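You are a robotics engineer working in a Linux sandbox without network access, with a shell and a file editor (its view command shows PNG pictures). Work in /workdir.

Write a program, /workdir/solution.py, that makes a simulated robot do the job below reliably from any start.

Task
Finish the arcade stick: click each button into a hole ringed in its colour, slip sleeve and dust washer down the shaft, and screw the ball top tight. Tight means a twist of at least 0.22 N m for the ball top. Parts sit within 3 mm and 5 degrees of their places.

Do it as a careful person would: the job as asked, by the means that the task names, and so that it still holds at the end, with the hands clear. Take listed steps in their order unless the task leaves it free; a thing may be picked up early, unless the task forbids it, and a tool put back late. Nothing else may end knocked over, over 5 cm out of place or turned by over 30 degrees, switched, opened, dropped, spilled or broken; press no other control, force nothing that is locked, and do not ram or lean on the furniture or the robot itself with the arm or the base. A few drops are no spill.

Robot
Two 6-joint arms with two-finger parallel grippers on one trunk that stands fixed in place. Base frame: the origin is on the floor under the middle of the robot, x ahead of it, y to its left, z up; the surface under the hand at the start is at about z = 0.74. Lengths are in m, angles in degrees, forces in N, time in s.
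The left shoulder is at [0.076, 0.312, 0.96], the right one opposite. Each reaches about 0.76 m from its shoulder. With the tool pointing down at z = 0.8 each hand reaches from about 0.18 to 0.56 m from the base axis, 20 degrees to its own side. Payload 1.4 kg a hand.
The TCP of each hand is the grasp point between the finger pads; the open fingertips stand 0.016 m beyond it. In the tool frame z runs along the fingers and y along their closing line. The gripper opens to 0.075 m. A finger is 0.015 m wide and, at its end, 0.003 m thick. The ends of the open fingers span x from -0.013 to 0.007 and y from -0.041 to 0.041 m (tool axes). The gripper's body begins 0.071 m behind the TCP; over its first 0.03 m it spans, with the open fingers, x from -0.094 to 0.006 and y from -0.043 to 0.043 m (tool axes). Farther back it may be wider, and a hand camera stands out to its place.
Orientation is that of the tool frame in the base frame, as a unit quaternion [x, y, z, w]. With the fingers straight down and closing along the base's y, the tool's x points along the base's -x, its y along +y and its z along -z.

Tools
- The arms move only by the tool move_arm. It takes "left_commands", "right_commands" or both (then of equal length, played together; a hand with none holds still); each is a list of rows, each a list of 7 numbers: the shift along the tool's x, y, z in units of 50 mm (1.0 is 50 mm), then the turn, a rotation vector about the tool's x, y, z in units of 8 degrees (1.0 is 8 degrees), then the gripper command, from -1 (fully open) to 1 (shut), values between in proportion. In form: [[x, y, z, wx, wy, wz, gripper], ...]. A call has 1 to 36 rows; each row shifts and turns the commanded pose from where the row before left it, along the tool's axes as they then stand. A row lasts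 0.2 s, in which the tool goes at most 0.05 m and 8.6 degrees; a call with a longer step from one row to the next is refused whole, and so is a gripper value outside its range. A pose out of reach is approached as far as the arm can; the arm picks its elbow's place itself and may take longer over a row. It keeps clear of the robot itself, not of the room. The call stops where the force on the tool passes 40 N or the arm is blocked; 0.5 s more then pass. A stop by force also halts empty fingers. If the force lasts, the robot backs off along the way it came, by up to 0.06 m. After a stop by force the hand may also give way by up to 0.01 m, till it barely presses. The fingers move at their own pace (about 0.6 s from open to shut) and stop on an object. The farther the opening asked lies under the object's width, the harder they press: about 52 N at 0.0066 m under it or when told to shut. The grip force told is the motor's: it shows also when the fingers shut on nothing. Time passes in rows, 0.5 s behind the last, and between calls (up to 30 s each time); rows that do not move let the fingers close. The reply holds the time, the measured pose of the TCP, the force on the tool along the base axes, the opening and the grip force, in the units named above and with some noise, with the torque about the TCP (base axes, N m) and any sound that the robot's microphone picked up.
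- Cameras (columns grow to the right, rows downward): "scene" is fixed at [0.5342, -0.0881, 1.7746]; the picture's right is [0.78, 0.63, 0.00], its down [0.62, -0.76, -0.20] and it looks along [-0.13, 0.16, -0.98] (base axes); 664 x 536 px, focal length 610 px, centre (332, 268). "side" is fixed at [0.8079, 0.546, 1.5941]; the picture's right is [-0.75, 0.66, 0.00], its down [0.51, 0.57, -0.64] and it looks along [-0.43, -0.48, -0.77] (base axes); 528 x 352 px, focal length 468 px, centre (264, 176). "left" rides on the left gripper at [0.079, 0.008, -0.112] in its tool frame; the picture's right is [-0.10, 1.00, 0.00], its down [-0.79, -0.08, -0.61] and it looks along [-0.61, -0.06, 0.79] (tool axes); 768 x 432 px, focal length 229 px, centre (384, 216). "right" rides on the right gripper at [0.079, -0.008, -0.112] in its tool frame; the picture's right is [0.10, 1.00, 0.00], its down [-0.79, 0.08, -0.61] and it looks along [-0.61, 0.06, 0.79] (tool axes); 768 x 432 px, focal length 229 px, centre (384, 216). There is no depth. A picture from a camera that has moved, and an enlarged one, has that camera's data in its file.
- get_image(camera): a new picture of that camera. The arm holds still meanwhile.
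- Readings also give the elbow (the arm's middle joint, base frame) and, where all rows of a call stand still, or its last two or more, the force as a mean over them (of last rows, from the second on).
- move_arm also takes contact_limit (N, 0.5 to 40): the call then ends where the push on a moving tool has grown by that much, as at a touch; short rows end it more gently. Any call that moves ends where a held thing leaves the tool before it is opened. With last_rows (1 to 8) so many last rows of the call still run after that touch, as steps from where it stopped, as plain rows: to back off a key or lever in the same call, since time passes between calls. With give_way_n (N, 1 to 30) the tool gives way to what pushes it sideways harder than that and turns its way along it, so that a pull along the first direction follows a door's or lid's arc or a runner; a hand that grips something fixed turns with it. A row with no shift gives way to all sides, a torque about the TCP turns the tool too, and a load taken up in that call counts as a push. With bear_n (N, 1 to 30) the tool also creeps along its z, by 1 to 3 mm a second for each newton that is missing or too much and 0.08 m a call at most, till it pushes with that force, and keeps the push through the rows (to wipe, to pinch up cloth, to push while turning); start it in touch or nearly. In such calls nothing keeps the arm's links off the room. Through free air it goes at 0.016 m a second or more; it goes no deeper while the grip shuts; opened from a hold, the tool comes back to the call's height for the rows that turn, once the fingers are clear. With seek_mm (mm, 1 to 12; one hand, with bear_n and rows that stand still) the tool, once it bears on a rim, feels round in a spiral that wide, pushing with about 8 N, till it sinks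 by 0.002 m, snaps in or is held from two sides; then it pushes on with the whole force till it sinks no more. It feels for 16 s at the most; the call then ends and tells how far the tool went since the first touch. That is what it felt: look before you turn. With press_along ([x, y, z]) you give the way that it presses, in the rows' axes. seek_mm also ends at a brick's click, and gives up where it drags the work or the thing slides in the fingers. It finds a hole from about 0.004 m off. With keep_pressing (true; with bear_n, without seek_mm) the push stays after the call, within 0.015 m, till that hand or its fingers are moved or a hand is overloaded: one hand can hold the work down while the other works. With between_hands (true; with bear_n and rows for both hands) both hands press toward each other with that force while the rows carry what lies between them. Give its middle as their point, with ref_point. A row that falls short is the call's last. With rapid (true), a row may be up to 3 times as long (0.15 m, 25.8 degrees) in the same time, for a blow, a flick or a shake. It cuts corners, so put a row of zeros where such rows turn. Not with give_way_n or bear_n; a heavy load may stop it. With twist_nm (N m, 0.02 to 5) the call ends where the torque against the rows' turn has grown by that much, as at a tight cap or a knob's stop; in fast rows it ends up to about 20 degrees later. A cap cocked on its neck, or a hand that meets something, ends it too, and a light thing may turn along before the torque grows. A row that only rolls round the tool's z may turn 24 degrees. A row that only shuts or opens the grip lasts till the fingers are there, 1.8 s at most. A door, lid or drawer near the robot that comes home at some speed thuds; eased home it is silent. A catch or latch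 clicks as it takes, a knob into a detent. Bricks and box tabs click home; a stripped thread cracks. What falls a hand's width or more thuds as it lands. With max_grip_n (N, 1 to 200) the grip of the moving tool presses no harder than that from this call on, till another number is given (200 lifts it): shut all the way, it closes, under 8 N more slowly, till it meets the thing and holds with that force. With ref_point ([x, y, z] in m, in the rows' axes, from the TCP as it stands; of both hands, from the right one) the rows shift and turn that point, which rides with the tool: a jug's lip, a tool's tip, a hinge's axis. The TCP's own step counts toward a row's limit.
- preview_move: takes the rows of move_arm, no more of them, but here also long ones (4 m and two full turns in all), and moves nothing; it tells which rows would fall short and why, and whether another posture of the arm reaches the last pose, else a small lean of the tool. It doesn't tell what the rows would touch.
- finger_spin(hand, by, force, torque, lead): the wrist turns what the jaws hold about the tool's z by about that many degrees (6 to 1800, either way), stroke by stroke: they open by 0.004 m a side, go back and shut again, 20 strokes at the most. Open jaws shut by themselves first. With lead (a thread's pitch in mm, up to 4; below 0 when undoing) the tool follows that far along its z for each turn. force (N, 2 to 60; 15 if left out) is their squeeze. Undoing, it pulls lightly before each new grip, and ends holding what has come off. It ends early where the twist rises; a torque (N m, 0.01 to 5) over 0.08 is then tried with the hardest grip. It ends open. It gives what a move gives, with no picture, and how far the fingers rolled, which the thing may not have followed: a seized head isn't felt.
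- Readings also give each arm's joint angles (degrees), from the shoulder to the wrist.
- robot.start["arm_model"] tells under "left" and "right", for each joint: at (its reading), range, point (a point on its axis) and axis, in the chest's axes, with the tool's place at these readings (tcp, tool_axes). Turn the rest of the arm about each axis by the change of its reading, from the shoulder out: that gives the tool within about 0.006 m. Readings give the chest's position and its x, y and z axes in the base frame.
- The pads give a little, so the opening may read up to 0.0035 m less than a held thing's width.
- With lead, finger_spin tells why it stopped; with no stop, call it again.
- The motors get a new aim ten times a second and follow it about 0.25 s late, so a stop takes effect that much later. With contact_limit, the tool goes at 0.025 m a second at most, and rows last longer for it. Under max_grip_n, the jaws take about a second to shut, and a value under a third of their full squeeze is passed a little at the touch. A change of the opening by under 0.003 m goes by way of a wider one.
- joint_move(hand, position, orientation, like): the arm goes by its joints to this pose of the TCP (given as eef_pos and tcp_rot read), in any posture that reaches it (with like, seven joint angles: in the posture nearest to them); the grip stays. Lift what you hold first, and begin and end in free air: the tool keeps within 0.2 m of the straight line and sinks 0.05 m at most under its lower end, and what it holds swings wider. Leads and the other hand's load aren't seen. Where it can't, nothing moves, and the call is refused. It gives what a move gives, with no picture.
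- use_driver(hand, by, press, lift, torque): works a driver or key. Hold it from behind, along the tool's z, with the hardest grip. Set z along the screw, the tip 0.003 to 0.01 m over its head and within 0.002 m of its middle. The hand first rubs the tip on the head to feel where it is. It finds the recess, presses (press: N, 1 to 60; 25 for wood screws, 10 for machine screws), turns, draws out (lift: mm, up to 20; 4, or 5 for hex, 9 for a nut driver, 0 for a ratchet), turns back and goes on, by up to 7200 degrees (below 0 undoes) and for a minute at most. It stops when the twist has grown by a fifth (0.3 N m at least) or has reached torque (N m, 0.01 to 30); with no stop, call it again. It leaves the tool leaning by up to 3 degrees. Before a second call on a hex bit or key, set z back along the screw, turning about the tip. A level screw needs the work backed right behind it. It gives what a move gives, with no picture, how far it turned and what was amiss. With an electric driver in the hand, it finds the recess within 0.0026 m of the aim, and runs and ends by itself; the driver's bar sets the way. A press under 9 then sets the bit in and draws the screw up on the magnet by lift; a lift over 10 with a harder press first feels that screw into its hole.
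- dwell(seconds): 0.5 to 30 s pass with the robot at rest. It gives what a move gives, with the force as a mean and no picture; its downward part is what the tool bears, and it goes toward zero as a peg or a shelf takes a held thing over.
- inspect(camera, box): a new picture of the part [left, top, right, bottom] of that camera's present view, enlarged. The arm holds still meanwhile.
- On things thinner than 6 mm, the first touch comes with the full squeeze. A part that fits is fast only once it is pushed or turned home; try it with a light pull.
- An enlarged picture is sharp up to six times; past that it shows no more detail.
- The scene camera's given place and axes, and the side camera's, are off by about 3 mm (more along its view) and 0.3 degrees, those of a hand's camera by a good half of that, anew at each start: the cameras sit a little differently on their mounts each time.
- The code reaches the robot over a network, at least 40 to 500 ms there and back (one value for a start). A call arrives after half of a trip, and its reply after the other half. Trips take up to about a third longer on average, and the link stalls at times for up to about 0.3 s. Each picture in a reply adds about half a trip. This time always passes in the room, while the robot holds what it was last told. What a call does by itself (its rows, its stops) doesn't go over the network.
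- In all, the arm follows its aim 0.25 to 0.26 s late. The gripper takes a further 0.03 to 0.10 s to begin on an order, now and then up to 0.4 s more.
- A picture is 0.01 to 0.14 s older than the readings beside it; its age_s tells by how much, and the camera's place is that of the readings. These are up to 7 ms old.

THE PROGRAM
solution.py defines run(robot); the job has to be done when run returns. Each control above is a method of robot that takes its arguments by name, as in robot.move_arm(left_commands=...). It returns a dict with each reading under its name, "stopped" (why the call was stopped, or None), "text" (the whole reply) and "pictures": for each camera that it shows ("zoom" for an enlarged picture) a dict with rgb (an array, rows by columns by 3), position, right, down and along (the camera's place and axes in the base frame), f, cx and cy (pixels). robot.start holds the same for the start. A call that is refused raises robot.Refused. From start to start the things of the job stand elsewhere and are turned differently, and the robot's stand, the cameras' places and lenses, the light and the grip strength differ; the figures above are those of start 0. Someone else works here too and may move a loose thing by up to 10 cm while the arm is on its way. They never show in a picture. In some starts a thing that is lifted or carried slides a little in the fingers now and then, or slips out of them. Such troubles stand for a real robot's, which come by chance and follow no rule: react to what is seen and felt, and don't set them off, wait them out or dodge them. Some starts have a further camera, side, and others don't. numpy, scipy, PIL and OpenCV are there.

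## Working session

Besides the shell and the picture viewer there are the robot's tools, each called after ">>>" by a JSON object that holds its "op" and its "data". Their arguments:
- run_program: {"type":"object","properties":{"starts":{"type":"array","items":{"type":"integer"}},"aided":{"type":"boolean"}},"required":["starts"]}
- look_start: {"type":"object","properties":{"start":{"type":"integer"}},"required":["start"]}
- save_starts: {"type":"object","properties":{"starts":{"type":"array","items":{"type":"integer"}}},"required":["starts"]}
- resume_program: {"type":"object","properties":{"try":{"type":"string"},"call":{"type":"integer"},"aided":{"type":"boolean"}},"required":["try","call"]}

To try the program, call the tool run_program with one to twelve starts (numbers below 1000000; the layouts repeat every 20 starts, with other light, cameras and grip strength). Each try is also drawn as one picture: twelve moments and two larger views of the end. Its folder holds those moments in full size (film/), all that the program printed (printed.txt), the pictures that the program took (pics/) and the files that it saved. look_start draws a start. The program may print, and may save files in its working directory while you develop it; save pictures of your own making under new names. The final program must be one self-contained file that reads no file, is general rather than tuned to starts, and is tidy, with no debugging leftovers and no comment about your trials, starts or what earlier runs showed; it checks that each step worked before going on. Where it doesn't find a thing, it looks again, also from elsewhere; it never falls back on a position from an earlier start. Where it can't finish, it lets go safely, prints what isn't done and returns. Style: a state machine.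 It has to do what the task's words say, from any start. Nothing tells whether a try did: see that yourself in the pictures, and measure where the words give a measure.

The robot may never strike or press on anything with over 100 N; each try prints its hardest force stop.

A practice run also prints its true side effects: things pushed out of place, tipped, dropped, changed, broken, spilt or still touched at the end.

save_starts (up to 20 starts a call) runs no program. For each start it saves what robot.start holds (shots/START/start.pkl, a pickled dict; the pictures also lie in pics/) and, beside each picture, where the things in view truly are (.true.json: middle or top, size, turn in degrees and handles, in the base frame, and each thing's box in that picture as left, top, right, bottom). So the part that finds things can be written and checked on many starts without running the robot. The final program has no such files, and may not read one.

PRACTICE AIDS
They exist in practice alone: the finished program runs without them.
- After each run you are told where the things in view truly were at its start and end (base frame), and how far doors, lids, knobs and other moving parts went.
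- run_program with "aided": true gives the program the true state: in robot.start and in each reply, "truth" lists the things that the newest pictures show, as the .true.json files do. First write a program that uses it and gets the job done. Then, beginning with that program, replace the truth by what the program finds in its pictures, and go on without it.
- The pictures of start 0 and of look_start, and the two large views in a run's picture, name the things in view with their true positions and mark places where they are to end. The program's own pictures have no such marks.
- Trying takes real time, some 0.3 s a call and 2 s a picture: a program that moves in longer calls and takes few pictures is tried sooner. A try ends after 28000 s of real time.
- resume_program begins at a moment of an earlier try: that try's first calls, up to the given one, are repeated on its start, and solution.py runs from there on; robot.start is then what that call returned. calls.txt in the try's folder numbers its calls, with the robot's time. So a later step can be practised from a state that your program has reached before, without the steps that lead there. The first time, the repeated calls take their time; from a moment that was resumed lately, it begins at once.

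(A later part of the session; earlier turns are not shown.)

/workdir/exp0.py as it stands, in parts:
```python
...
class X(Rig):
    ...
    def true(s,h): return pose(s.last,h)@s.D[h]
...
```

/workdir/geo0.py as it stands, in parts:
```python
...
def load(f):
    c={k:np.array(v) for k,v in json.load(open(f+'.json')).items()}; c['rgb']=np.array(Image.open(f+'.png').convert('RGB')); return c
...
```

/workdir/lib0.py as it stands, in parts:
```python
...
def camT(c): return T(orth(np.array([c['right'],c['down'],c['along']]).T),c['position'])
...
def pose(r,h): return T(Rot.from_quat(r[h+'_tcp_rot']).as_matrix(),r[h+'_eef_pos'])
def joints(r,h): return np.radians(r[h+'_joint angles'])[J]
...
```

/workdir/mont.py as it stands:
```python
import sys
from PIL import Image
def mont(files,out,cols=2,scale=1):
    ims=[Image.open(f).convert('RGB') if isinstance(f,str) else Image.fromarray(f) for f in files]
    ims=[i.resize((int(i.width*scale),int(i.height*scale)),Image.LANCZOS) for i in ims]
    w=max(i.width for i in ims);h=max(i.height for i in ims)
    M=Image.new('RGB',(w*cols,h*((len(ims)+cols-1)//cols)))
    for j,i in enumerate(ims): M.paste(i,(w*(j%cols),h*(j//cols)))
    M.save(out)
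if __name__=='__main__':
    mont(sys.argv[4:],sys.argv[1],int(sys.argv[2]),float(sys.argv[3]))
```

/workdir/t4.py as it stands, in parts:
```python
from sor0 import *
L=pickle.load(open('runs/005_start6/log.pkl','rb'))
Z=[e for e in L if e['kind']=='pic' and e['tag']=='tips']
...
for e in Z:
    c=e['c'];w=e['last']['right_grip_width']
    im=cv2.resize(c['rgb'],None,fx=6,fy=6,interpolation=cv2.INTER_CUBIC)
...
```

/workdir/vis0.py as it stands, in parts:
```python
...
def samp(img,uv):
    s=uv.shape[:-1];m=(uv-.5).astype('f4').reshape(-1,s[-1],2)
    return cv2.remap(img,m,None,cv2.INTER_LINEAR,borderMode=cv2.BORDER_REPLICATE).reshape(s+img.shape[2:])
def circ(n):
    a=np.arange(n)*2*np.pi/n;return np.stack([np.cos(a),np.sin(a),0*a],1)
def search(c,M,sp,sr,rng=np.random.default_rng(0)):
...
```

```bash
cd /workdir; cat > t6.py <<'E'
from exp0 import *
L=pickle.load(open('runs/007_start8/log.pkl','rb'));k=Kin(L[0]['r'],'right');q=joints(L[0]['r'],'right');qp=q;qcp=q
for e in L[1:125]:
    if e['kind']=='move' and e['h']=='right':
        qm=k.ik(pose(e['r'],'right'),q);qc=k.ik(e['cmd'],q);q=qm
        f=lambda v:' '.join('%6.2f'%x for x in np.degrees(v))
        print('%-6s'%e['tag'],'dcmd',f(qc-qcp),'| dq',f(qm-qp),'| lag',f(qc-qm),'%.1f'%e['wall']);qp=qm;qcp=qc
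print(np.mean([e['wall'] for e in L if e['kind']=='pic']),np.sum([e.get('wall',0) for e in L]))
E
python t6.py
```

```text
       dcmd -20.63   1.94  15.20 -42.34   0.30 -32.90 | dq -20.59   1.45  15.39 -42.58   0.60 -32.57 | lag  -0.04   0.49  -0.19   0.24  -0.30  -0.33 1.6
       dcmd   0.00  -0.00   0.00  -0.00   0.00  -0.00 | dq  -0.02   0.10  -0.05   0.05  -0.18  -0.21 | lag  -0.02   0.39  -0.14   0.19  -0.12  -0.12 1.0
       dcmd  -0.00   0.00  -0.00   0.00  -0.00   0.00 | dq  -0.03   0.05   0.15  -0.31   0.03   0.08 | lag   0.00   0.34  -0.29   0.50  -0.14  -0.21 1.4
       dcmd  12.35  -1.35   3.17   3.18  -0.00  -0.01 | dq  12.29  -0.87   3.00   3.28  -0.10  -0.19 | lag   0.06  -0.14  -0.12   0.41  -0.05  -0.02 1.3
       dcmd  -2.81 -11.65  30.19 -18.53   1.16   2.49 | dq  -2.90 -11.67  30.05 -18.06   0.81   1.82 | lag   0.15  -0.12   0.03  -0.07   0.30   0.65 1.3
       dcmd  -0.00   5.93   3.68  -9.61  -0.00  -0.00 | dq   0.20   5.84   3.28  -9.35   0.15   0.40 | lag  -0.05  -0.03   0.43  -0.33   0.15   0.25 0.8
nudge  dcmd   0.02   0.44   0.45  -0.88   0.01   0.01 | dq  -0.05   0.47   0.32  -0.55  -0.06  -0.02 | lag   0.02  -0.06   0.56  -0.67   0.22   0.28 0.9
       dcmd   0.00   3.74   1.35  -5.09   0.00   0.00 | dq  -0.12   3.49   1.46  -5.06   0.00  -0.00 | lag   0.13   0.19   0.44  -0.70   0.21   0.28 1.0
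nudge  dcmd   0.21   0.17   0.15  -0.31   0.07   0.20 | dq   0.17   0.41   0.05  -0.46   0.06   0.16 | lag   0.17  -0.05   0.54  -0.55   0.23   0.32 0.9
grip   dcmd  -0.00  -0.00  -0.00   0.00  -0.00  -0.00 | dq  -0.12  -0.02   0.18  -0.19  -0.13   0.02 | lag   0.29  -0.03   0.36  -0.36   0.36   0.30 2.7
lift   dcmd   0.00 -10.86  -5.66  16.52  -0.00   0.00 | dq   0.17 -10.49  -5.02  15.80   0.25   0.27 | lag   0.11  -0.39  -0.28   0.36   0.10   0.03 2.3
       dcmd  16.75  23.22 -33.15   9.81  -0.24  -0.57 | dq  16.83  22.56 -33.20  10.23   0.20  -0.04 | lag   0.04   0.26  -0.23  -0.05  -0.34  -0.49 2.3
       dcmd   0.07   0.96   1.04  -2.14  -0.15  -0.00 | dq   0.03   0.99   0.74  -2.03  -0.19  -0.31 | lag   0.08   0.23   0.06  -0.16  -0.31  -0.18 1.6
nudge  dcmd   0.13   0.22   0.29  -0.51   0.04   0.12 | dq   0.06   0.23   0.15  -0.49   0.06   0.04 | lag   0.16   0.22   0.20  -0.19  -0.32  -0.11 1.0
nudge  dcmd   0.11   0.02   0.27  -0.28   0.04   0.10 | dq   0.08   0.02   0.19  -0.20   0.01  -0.03 | lag   0.19   0.21   0.29  -0.26  -0.29   0.03 1.1
nudge  dcmd   0.09  -0.01  -0.03   0.04   0.03   0.09 | dq  -0.01  -0.02   0.16  -0.14  -0.01  -0.01 | lag   0.29   0.22   0.10  -0.09  -0.25   0.13 1.2
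nudge  dcmd   0.08   0.00  -0.05   0.05   0.03   0.08 | dq   0.23  -0.02   0.06  -0.05   0.06   0.07 | lag   0.15   0.24  -0.01   0.01  -0.28   0.13 1.0
nudge  dcmd  -0.08   0.00  -0.06   0.06  -0.03  -0.07 | dq  -0.04   0.01  -0.01   0.00  -0.01  -0.04 | lag   0.11   0.24  -0.06   0.07  -0.30   0.10 1.1
nudge  dcmd  -0.08   0.00  -0.07   0.07  -0.03  -0.08 | dq  -0.02  -0.02   0.05  -0.04  -0.01  -0.02 | lag   0.04   0.26  -0.19   0.17  -0.32   0.04 1.1
nudge  dcmd  -0.08   0.00  -0.08   0.08  -0.03  -0.08 | dq  -0.09  -0.03  -0.05   0.10  -0.01   0.05 | lag   0.06   0.29  -0.21   0.15  -0.34  -0.09 1.1
down   dcmd   0.00   0.39   0.38  -0.77   0.00   0.00 | dq  -0.04   0.32  -0.03  -0.29  -0.01  -0.04 | lag   0.09   0.37   0.19  -0.33  -0.32  -0.06 1.6
down   dcmd   0.00   0.40   0.36  -0.77   0.00   0.00 | dq   0.05   0.36   0.33  -0.69   0.02   0.05 | lag   0.04   0.41   0.23  -0.41  -0.34  -0.10 1.6
down   dcmd   0.00   0.41   0.35  -0.76   0.00   0.00 | dq   0.00   0.40   0.56  -1.23  -0.03  -0.03 | lag   0.04   0.43   0.02   0.05  -0.31  -0.07 2.5
down   dcmd   0.00   0.42   0.34  -0.76   0.00   0.00 | dq   0.01   0.44   0.46  -0.90   0.00   0.01 | lag   0.04   0.41  -0.11   0.20  -0.31  -0.08 2.3
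open   dcmd  -0.00   0.00  -0.00   0.00  -0.00  -0.00 | dq   0.06   0.11   0.05  -0.04   0.01   0.21 | lag  -0.02   0.30  -0.16   0.24  -0.32  -0.29 2.0
up     dcmd  -0.00  -2.94  -2.86   5.79  -0.00  -0.00 | dq  -0.02  -1.97  -2.97   5.90  -0.13  -0.06 | lag  -0.00  -0.66  -0.04   0.13  -0.19  -0.22 1.7
       dcmd  -0.00  -0.00   0.00  -0.00  -0.00  -0.00 | dq  -0.07  -0.13   0.05  -0.07  -0.09  -0.06 | lag   0.07  -0.54  -0.10   0.21  -0.10  -0.16 1.1
       dcmd  -0.15   1.31  -0.80  -0.63  -0.01  -0.14 | dq   0.06   0.58  -0.53  -0.65   0.06  -0.25 | lag  -0.14   0.19  -0.37   0.23  -0.18  -0.05 0.8
press  dcmd   0.00   0.46   0.51  -0.97   0.00   0.00 | dq  -0.13   0.32   0.13  -0.81  -0.01  -0.02 | lag  -0.02   0.33   0.01   0.07  -0.16  -0.04 1.1
press  dcmd  -0.00   0.47   0.49  -0.96  -0.00  -0.00 | dq  -0.02   0.61   0.41  -0.91  -0.05  -0.01 | lag   0.00   0.20   0.10   0.02  -0.12  -0.03 1.2
press  dcmd  -0.00   0.49   0.47  -0.96  -0.00  -0.00 | dq   0.04   0.31   0.64  -0.95   0.01   0.04 | lag  -0.04   0.38  -0.08   0.01  -0.13  -0.06 0.8
press  dcmd   0.00   0.51   0.44  -0.95   0.00   0.00 | dq   0.12   0.29   0.21  -0.61   0.04  -0.14 | lag  -0.16   0.60   0.15  -0.33  -0.17   0.08 1.4
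press  dcmd  -0.00   0.52   0.42  -0.94  -0.00  -0.00 | dq  -0.12  -0.05   0.41  -0.52  -0.09   0.00 | lag  -0.04   1.17   0.16  -0.75  -0.08   0.08 2.2
press  dcmd  -0.00   0.54   0.40  -0.94   0.00  -0.00 | dq  -0.04   0.05  -0.00  -0.03   0.01   0.10 | lag   0.01   1.66   0.56  -1.66  -0.09  -0.02 1.7
press  dcmd   0.00   0.55   0.38  -0.93   0.00   0.00 | dq  -0.01   0.05   0.00  -0.05  -0.00  -0.01 | lag   0.02   2.17   0.94  -2.54  -0.09  -0.02 2.2
press  dcmd   0.00   0.57   0.36  -0.92   0.00   0.00 | dq   0.00  -0.09   0.31  -0.38  -0.07  -0.02 | lag   0.01   2.82   0.99  -3.08  -0.02   0.01 2.0
up     dcmd  -0.13  -4.84  -4.19   9.16  -0.02   0.05 | dq  -0.04  -2.06  -2.14   5.71   0.03  -0.07 | lag  -0.07   0.05  -1.06   0.36  -0.07   0.13 1.6
       dcmd -21.54 -11.73  19.90  -8.28   0.02   0.08 | dq -21.45 -11.31  18.79  -7.85   0.01   0.42 | lag  -0.16  -0.38   0.05  -0.07  -0.07  -0.21 1.9
       dcmd  -0.00   4.87   3.35  -8.22   0.00  -0.00 | dq  -0.06   4.38   3.23  -8.30   0.09  -0.10 | lag  -0.10   0.11   0.16   0.01  -0.16  -0.11 1.1
nudge  dcmd   0.03   0.02   0.95  -0.96   0.01   0.03 | dq  -0.05  -0.02   1.10  -0.86  -0.06  -0.04 | lag  -0.02   0.15   0.01  -0.10  -0.09  -0.04 0.8
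       dcmd   0.00   3.04   1.21  -4.25   0.00   0.00 | dq   0.05   2.85   1.17  -4.25   0.08   0.15 | lag  -0.07   0.35   0.04  -0.10  -0.17  -0.19 0.9
nudge  dcmd   0.09   0.21   0.01  -0.22   0.03   0.09 | dq  -0.07   0.17   0.03  -0.20  -0.03  -0.07 | lag   0.10   0.38   0.03  -0.12  -0.11  -0.04 0.7
grip   dcmd  -0.00   0.00  -0.00   0.00  -0.00  -0.00 | dq  -0.02  -0.08   0.20  -0.27  -0.12  -0.13 | lag   0.12   0.46  -0.17   0.15   0.01   0.09 2.5
lift   dcmd  -0.00  -8.90  -5.13  14.03   0.00   0.00 | dq   0.02  -8.17  -4.81  13.81  -0.01   0.06 | lag   0.09  -0.27  -0.49   0.37   0.02   0.03 2.2
       dcmd  22.53  22.60 -36.74  14.24  -0.01  -0.37 | dq  22.56  21.74 -36.15  13.65   0.19  -0.01 | lag   0.06   0.59  -1.08   0.95  -0.19  -0.32 2.4
       dcmd   0.08   0.39   1.44  -2.17  -0.19   0.01 | dq   0.01   0.72   0.02  -0.73  -0.27  -0.08 | lag   0.13   0.26   0.34  -0.49  -0.11  -0.22 1.2
nudge  dcmd   0.13   0.20   0.55  -0.75   0.04   0.12 | dq   0.06   0.47   0.29  -0.65  -0.04  -0.04 | lag   0.19  -0.01   0.60  -0.59  -0.02  -0.06 1.1
nudge  dcmd   0.12  -0.11   0.15  -0.04   0.04   0.11 | dq  -0.00  -0.06   0.31  -0.13  -0.04   0.04 | lag   0.32  -0.06   0.44  -0.50   0.06   0.01 1.0
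nudge  dcmd   0.12   0.02  -0.29   0.27   0.04   0.11 | dq   0.12  -0.01   0.02  -0.02   0.02  -0.03 | lag   0.31  -0.03   0.13  -0.21   0.08   0.15 1.3
nudge  dcmd   0.04   0.02  -0.30   0.28   0.02   0.04 | dq   0.06  -0.01  -0.03   0.04   0.02   0.06 | lag   0.30  -0.00  -0.14   0.02   0.07   0.13 0.9
down   dcmd  -0.00   0.31   0.43  -0.73  -0.00  -0.00 | dq   0.02   0.04   0.37  -0.63   0.09   0.00 | lag   0.28   0.26  -0.08  -0.08  -0.01   0.13 1.5
down   dcmd  -0.00   0.32   0.41  -0.73  -0.00  -0.00 | dq   0.12   0.08   0.56  -0.68  -0.08   0.02 | lag   0.16   0.50  -0.24  -0.13   0.07   0.11 1.6
down   dcmd  -0.00   0.33   0.39  -0.72  -0.00  -0.00 | dq   0.01  -0.03   0.11  -0.19   0.04   0.00 | lag   0.15   0.85   0.04  -0.66   0.03   0.11 2.4
down   dcmd  -0.00   0.34   0.38  -0.72  -0.00  -0.00 | dq   0.01   0.09  -0.11   0.02   0.00   0.01 | lag   0.14   1.10   0.54  -1.40   0.02   0.10 2.5
open   dcmd   0.00   0.00  -0.00   0.00   0.00   0.00 | dq   0.07   0.29   0.48  -0.77   0.38  -0.03 | lag   0.07   0.80   0.06  -0.62  -0.35   0.13 2.1
up     dcmd   0.00  -2.27  -3.24   5.51   0.00   0.00 | dq  -0.06  -1.28  -2.59   4.72  -0.08   0.04 | lag   0.13  -0.20  -0.59   0.17  -0.27   0.09 2.1
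       dcmd  -0.00  -0.00   0.00  -0.00  -0.00  -0.00 | dq  -0.02   0.04  -0.28   0.20  -0.11  -0.00 | lag   0.15  -0.24  -0.31  -0.03  -0.16   0.09 1.2
       dcmd  -0.40   1.96  -1.18  -0.43   0.08  -0.26 | dq  -0.25   0.96  -0.71  -0.52  -0.11  -0.27 | lag  -0.00   0.76  -0.78   0.07   0.04   0.10 1.0
1.0431114031422524 328.18697690963745
```

```bash
cd /workdir; python - <<'E'
from mont import mont
mont([f'shots/{s}/pics/000_scene.png' for s in range(20)],'/tmp/a.png',5,0.58)
E
cat shots/3/pics/000_scene.true.json | head -c 1200; ls shots/*/pics/000_side.png | wc -l
```

```text
{"time_s": 0.0, "things": [{"name": "arcade stick case", "centre": [0.433, 0.048, 0.79], "size": [0.28, 0.185, 0.084], "yaw": -88.0, "tilt": 0, "foot_top_z": [0.748, 0.832], "box": [328, 247, 445, 407]}, {"name": "shaft sleeve", "centre": [0.504, 0.256, 0.761], "size": [0.014, 0.014, 0.026], "yaw": 92.0, "tilt": 0, "foot_top_z": [0.748, 0.774], "box": [406, 215, 415, 225]}, {"name": "dust washer", "centre": [0.49, 0.304, 0.76], "size": [0.038, 0.038, 0.002], "yaw": 92.0, "tilt": 0, "foot_top_z": [0.759, 0.761], "box": [392, 188, 411, 207]}, {"name": "red arcade button", "centre": [0.437, -0.142, 0.762], "size": [0.033, 0.033, 0.028], "yaw": 92.0, "tilt": 0, "foot_top_z": [0.748, 0.775], "box": [386, 420, 404, 439]}, {"name": "green arcade button", "centre": [0.36, 0.236, 0.762], "size": [0.033, 0.033, 0.028], "yaw": 92.0, "tilt": 0, "foot_top_z": [0.748, 0.775], "box": [331, 225, 348, 243]}, {"name": "yellow arcade button", "centre": [0.376, -0.208, 0.762], "size": [0.033, 0.033, 0.028], "yaw": 92.0, "tilt": 0, "foot_top_z": [0.748, 0.775], "box": [355, 460, 374, 479]}, {"name": "blue arcade button", "centre": [0.422, 0.302, 0.762], "size": [0.033, 0.033, 0.028], "yaw": 92.0, "tilt20
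```

View /tmp/a.png

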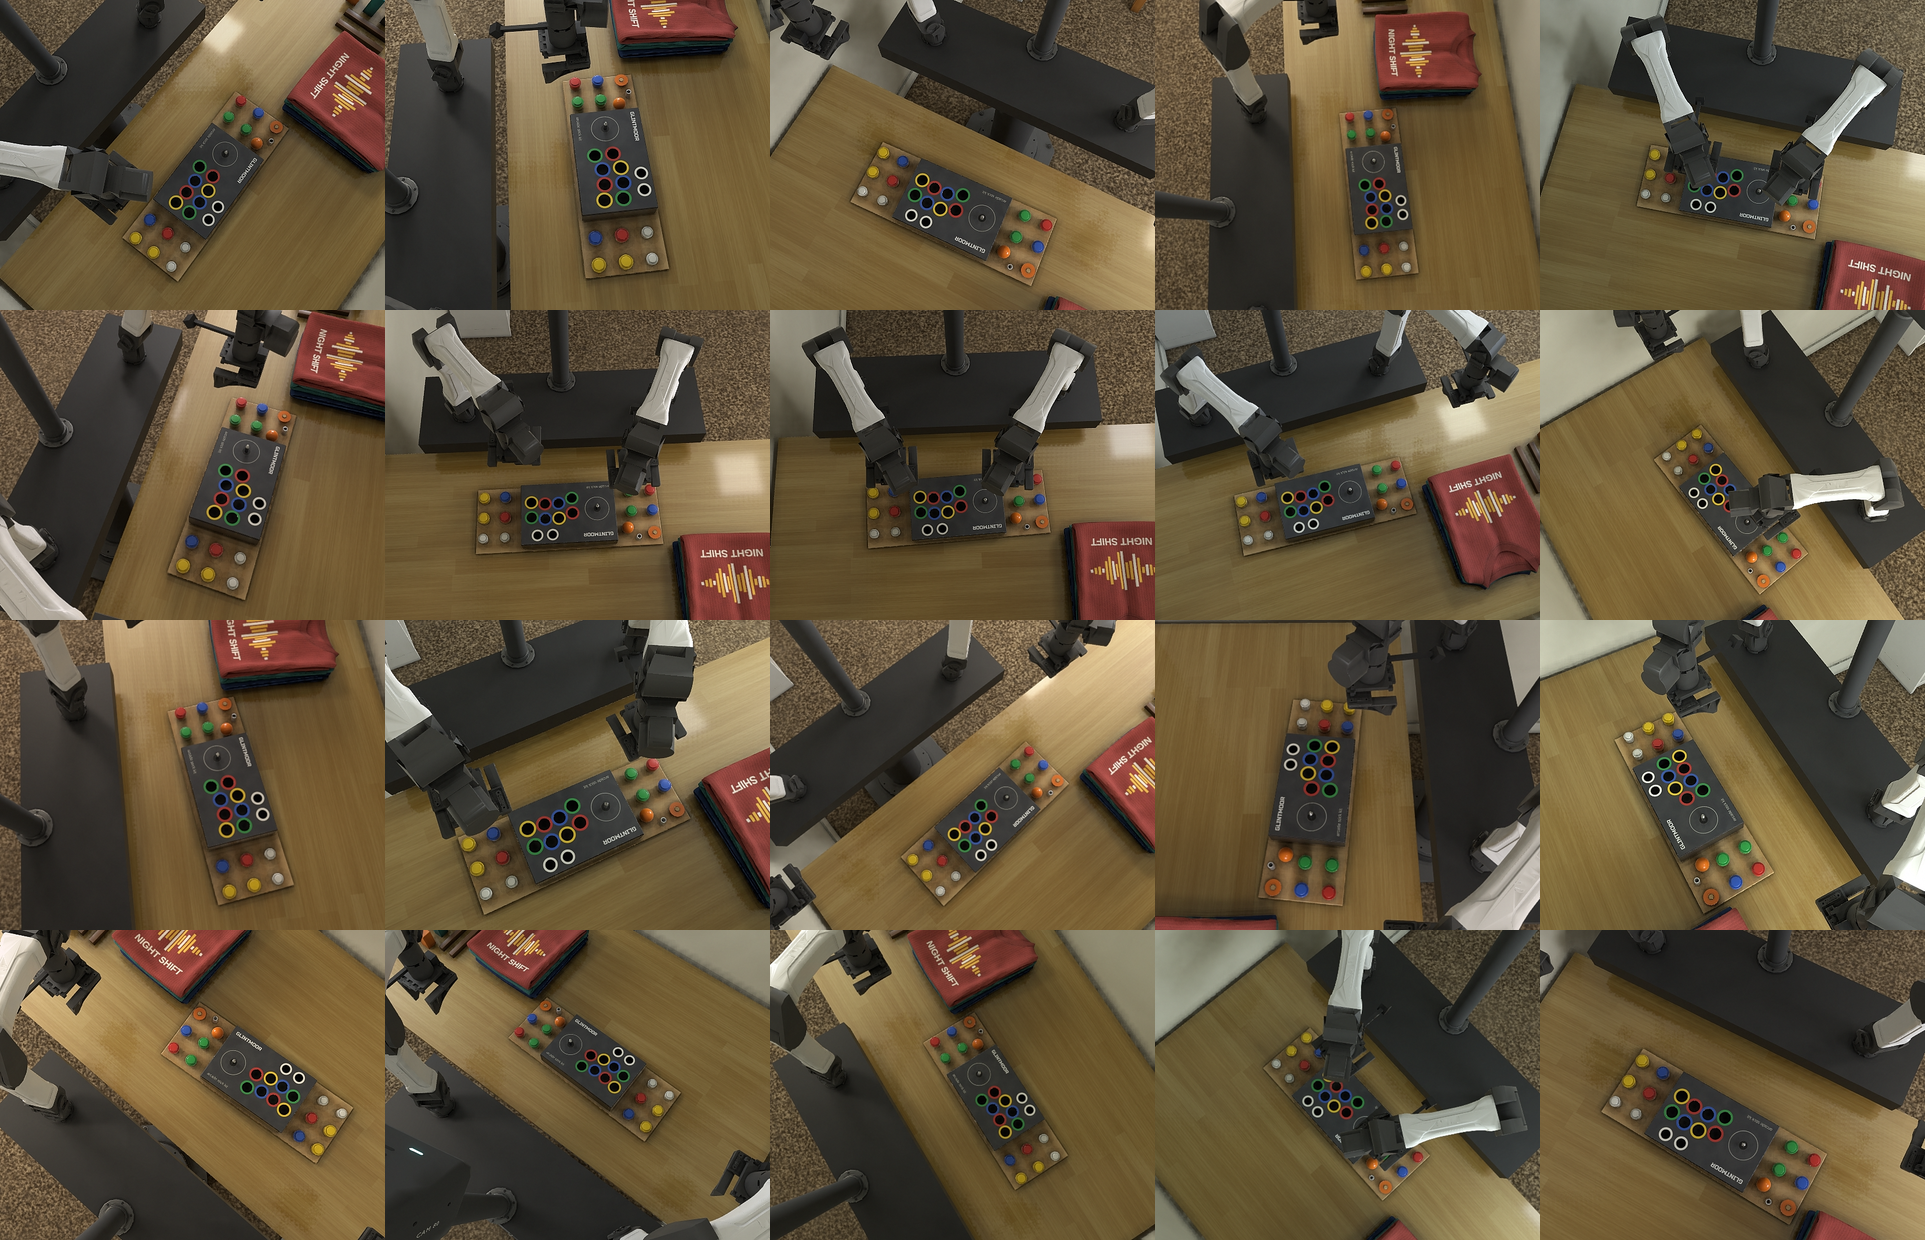

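```bash
cd /workdir; python - <<'E'
import pickle
from mont import mont
ims=[]
for r in('004_start8','005_start6','006_start8'):
    L=pickle.load(open(f'runs/{r}/log.pkl','rb'))
    z=[(i,e['h'],e['tag']) for i,e in enumerate(L) if e['kind']=='pic' and e['zoom']]
    print(r,z)
    ims+=[L[i]['c']['rgb'] for i,h,t in z if h=='left' and t!='tips']
print(len(ims));mont(ims[:30],'/tmp/a.png',5,.5)
E
```

```text
004_start8 []
005_start6 [(5, 'right', 'yellow'), (6, 'right', 'blue'), (9, 'right', 'yellow'), (10, 'right', 'blue'), (11, 'right', 'white'), (14, 'right', 'white'), (17, 'right', 'yellow'), (21, 'scene', 'finger'), (23, 'scene', 'finger'), (24, 'scene', 'finger'), (28, 'right', 'tips'), (30, 'right', 'tips'), (32, 'right', 'tips'), (36, 'left', 'sleeve'), (37, 'left', 'washer'), (38, 'left', 'ball'), (41, 'left', 'sleeve'), (42, 'left', 'washer'), (43, 'left', 'ball'), (47, 'left', 'shaft'), (50, 'left', 'shaft')]
006_start8 [(4, 'right', 'tips'), (6, 'right', 'tips'), (17, 'right', 'pre'), (26, 'right', 'gripped'), (29, 'right', 'lifted'), (38, 'right', 'above'), (47, 'right', 'in'), (50, 'right', 'released'), (55, 'right', 'prepress'), (72, 'right', 'pressed'), (84, 'right', 'pre'), (91, 'right', 'gripped'), (94, 'right', 'lifted'), (103, 'right', 'above'), (112, 'right', 'in'), (115, 'right', 'released'), (122, 'right', 'prepress'), (139, 'right', 'pressed'), (147, 'right', 'pre'), (166, 'right', 'gripped'), (169, 'right', 'lifted'), (180, 'right', 'above'), (183, 'right', 'in'), (186, 'right', 'released'), (197, 'right', 'prepress'), (214, 'right', 'pressed'), (221, 'scene', 'finger'), (223, 'scene', 'finger')]
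8
```

View /tmp/a.png

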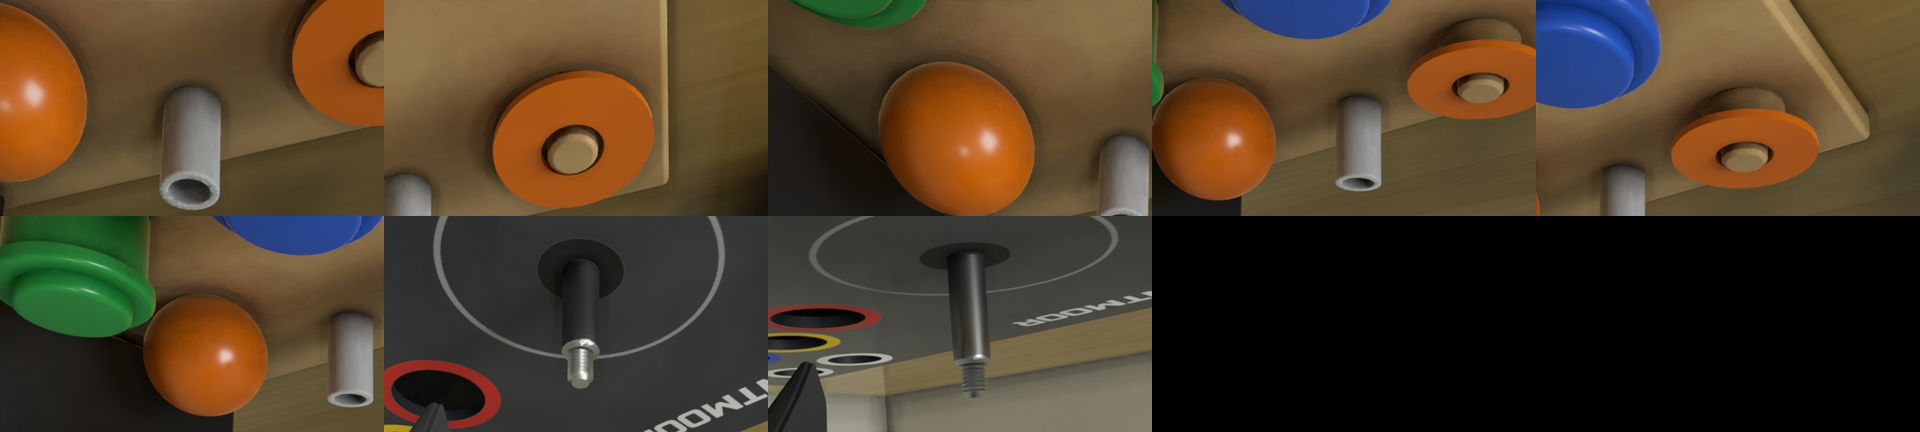

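```bash
cd /workdir; cat > t7.py <<'E'
from exp0 import *
import json
from collections import defaultdict
R=defaultdict(list)
for s in range(20):
    st=pickle.load(open(f'shots/{s}/start.pkl','rb'))
    for cam in('scene','side','left','right'):
        c=st['pictures'][cam];t=json.load(open(f'shots/{s}/pics/000_{cam}.true.json'))['things']
        cs=[x for x in t if x['name']=='arcade stick case']
        if not cs: continue
        C=T(rv([0,0,np.radians(cs[0]['yaw']+90)]),[*cs[0]['centre'][:2],.798]);M=inv(camT(c))@C
        M,sc=search(c,M,.006,.03 if cam in('left','right') else .006);M,i=pnp(c,M,(3,2,1.5))
        if i['n']<400: continue
        img=c['rgb'].astype('f4');o={}
        def S(P):
            uv=px(c,app(M,np.atleast_2d(P)));ok=(uv>0).all(1)&(uv[:,0]<img.shape[1])&(uv[:,1]<img.shape[0])
            return np.median(samp(img,uv[None])[0][ok],0) if ok.any() else np.full(3,np.nan)
        for k in(0,1,2,3,8): o['ring'+HC[k]]=S(HP[k]+circ(16)*(RI[k]+.0022))
        o['panel']=S(np.array([[-.07,-.05,0],[-.07,-.1,0],[.05,.0,0],[.05,-.12,0]]))
        o['board']=S(np.array([[-.034,-.222,-.05],[.03,-.222,-.05]]))
        o['table']=S(np.array([[.16,-.1,-.058],[.16,0,-.058],[.16,.1,-.058]]))
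        for n,p in(('blue',(-66,-190,-23)),('red',(-2,-190,-23)),('white',(60,-190,-23)),('yellow',(-2,-254,-23)),('green',(-2,190,-23)),('ball',(48,175,-25))): o[n]=S(np.array(p)/1e3+circ(8)*.006)
        o['washer']=S(np.array([.066,.254,-.037])+circ(8)*.013)
        for k,v in o.items(): R[k].append(v)
        R['_'].append((s,cam))
print(len(R['_']),[x for x in R['_'] if x[1] in('left','right')])
w=np.array(R['ringwhite']);p=np.array(R['panel'])
for k in R:
    if k=='_': continue
    v=np.array(R[k]);f=lambda a:np.round(np.nanpercentile(a,[5,50,95]),2)
    l=np.log(v+4);lw=l-np.log(p+4)
    print('%-10s'%k,np.round(np.nanmedian(v,0)),'max',f(v.max(1)),'r-g',f(l[:,0]-l[:,1]),'g-b',f(l[:,1]-l[:,2]),'| wb',f(lw[:,0]-lw[:,1]),f(lw[:,1]-lw[:,2]))
E
python t7.py 2>&1 | tail -20
```

```text
58 [(4, 'left'), (4, 'right'), (5, 'right'), (7, 'left'), (7, 'right'), (8, 'left'), (8, 'right'), (9, 'left'), (10, 'left'), (10, 'right'), (11, 'right'), (12, 'right'), (13, 'right'), (14, 'left'), (15, 'left'), (16, 'left'), (16, 'right'), (17, 'left'), (17, 'right'), (18, 'left'), (19, 'right')]
ringred    [136.  55.  50.] max [ 91.61 135.65 166.82] r-g [0.56 0.8  1.01] g-b [0.06 0.12 0.16] | wb [0.56 0.82 1.03] [0.03 0.07 0.12]
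ringyellow [183. 159.  66.] max [138.99 182.51 218.69] r-g [0.08 0.13 0.18] g-b [0.51 0.79 1.09] | wb [0.11 0.14 0.16] [0.48 0.76 1.06]
ringblue   [ 52.  73. 121.] max [ 90.31 121.2  148.15] r-g [-0.43 -0.31 -0.17] g-b [-0.6  -0.5  -0.35] | wb [-0.4  -0.28 -0.2 ] [-0.61 -0.52 -0.41]
ringgreen  [ 57. 108.  64.] max [ 88.13 108.31 131.43] r-g [-0.81 -0.63 -0.42] g-b [0.37 0.5  0.63] | wb [-0.78 -0.59 -0.42] [0.32 0.49 0.61]
ringwhite  [190. 189. 176.] max [ 98.67 192.19 233.92] r-g [-0.03  0.01  0.06] g-b [0.04 0.06 0.1 ] | wb [-0.01  0.02  0.04] [-0.    0.03  0.07]
panel      [49. 50. 49.] max [41.65 50.6  63.56] r-g [-0.06 -0.01  0.06] g-b [-0.01  0.03  0.08] | wb [0. 0. 0.] [0. 0. 0.]
board      [98. 78. 49.] max [ 56.25  97.93 122.46] r-g [0.06 0.21 0.27] g-b [0.22 0.44 0.51] | wb [0.04 0.23 0.25] [0.11 0.42 0.46]
table      [111.  90.  52.] max [ 48.08 110.96 133.47] r-g [0.05 0.18 0.25] g-b [0.11 0.51 0.6 ] | wb [0.09 0.18 0.23] [0.08 0.48 0.55]
blue       [ 40.  58. 104.] max [ 57.6  103.78 128.51] r-g [-0.46 -0.36 -0.02] g-b [-0.64 -0.56 -0.21] | wb [-0.41 -0.35 -0.08] [-0.64 -0.6  -0.32]
red        [117.  41.  34.] max [ 88.17 117.45 143.25] r-g [0.58 1.04 1.11] g-b [0.11 0.17 0.22] | wb [0.56 1.03 1.12] [0.08 0.14 0.17]
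white      [144. 141. 125.] max [ 58.14 146.58 165.93] r-g [-0.03  0.02  0.08] g-b [0.08 0.11 0.17] | wb [-0.    0.02  0.04] [0.04 0.08 0.12]
yellow     [165. 139.  29.] max [120.67 164.77 202.27] r-g [0.12 0.17 0.23] g-b [1.11 1.45 1.6 ] | wb [0.16 0.18 0.2 ] [1.05 1.44 1.59]
green      [ 49. 119.  59.] max [ 86.18 119.3  152.81] r-g [-1.06 -0.9  -0.27] g-b [0.35 0.71 0.8 ] | wb [-1.08 -0.91 -0.29] [0.33 0.7  0.75]
ball       [179.  92.  32.] max [ 54.16 178.97 226.19] r-g [0.04 0.63 0.7 ] g-b [0.09 1.01 1.16] | wb [0.02 0.65 0.68] [0.03 0.99 1.11]
washer     [142.  76.  34.] max [ 48.11 141.52 206.68] r-g [0.08 0.6  0.68] g-b [0.09 0.78 1.09] | wb [0.04 0.61 0.67] [0.02 0.75 1.02]
```

```bash
cd /workdir; cat > t8.py <<'E'
from exp0 import *
from PIL import Image
L=pickle.load(open('runs/007_start8/log.pkl','rb'))
e=[e for e in L if e['kind']=='pic' and not e['zoom']][0];c=e['c'];cam=e['cam'];print(e['last']['right_grip_width'],cam[:3,3])
ys=np.arange(-.06,.06,.0002);zs=np.arange(.025,-.09,-.0002);Y,Z=np.meshgrid(ys,zs);P=np.stack([0*Y+.007,Y,Z],-1)
im=samp(c['rgb'],px(c,app(inv(cam),P)));im=(255*(im/255.)**.6).astype('u1')
for y in range(-60,61,10): cv2.line(im,(int((y+60)*5),0),(int((y+60)*5),1000),(0,255,255),1);cv2.putText(im,str(y),(int((y+60)*5),12),0,.4,(255,0,0))
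for z in range(-80,21,10): cv2.line(im,(0,int((25-z)*5)),(1000,int((25-z)*5)),(0,255,255),1);cv2.putText(im,str(z),(0,int((25-z)*5)),0,.4,(255,0,0))
L5=pickle.load(open('runs/005_start6/log.pkl','rb'));L6=pickle.load(open('runs/006_start8/log.pkl','rb'))
from mont import mont
mont([im,L5[21]['c']['rgb'],L6[221]['c']['rgb']],'/tmp/a.png',3,1)
E
python t8.py
```

```text
0.02 [ 0.08011025 -0.00901239 -0.11395589]
```

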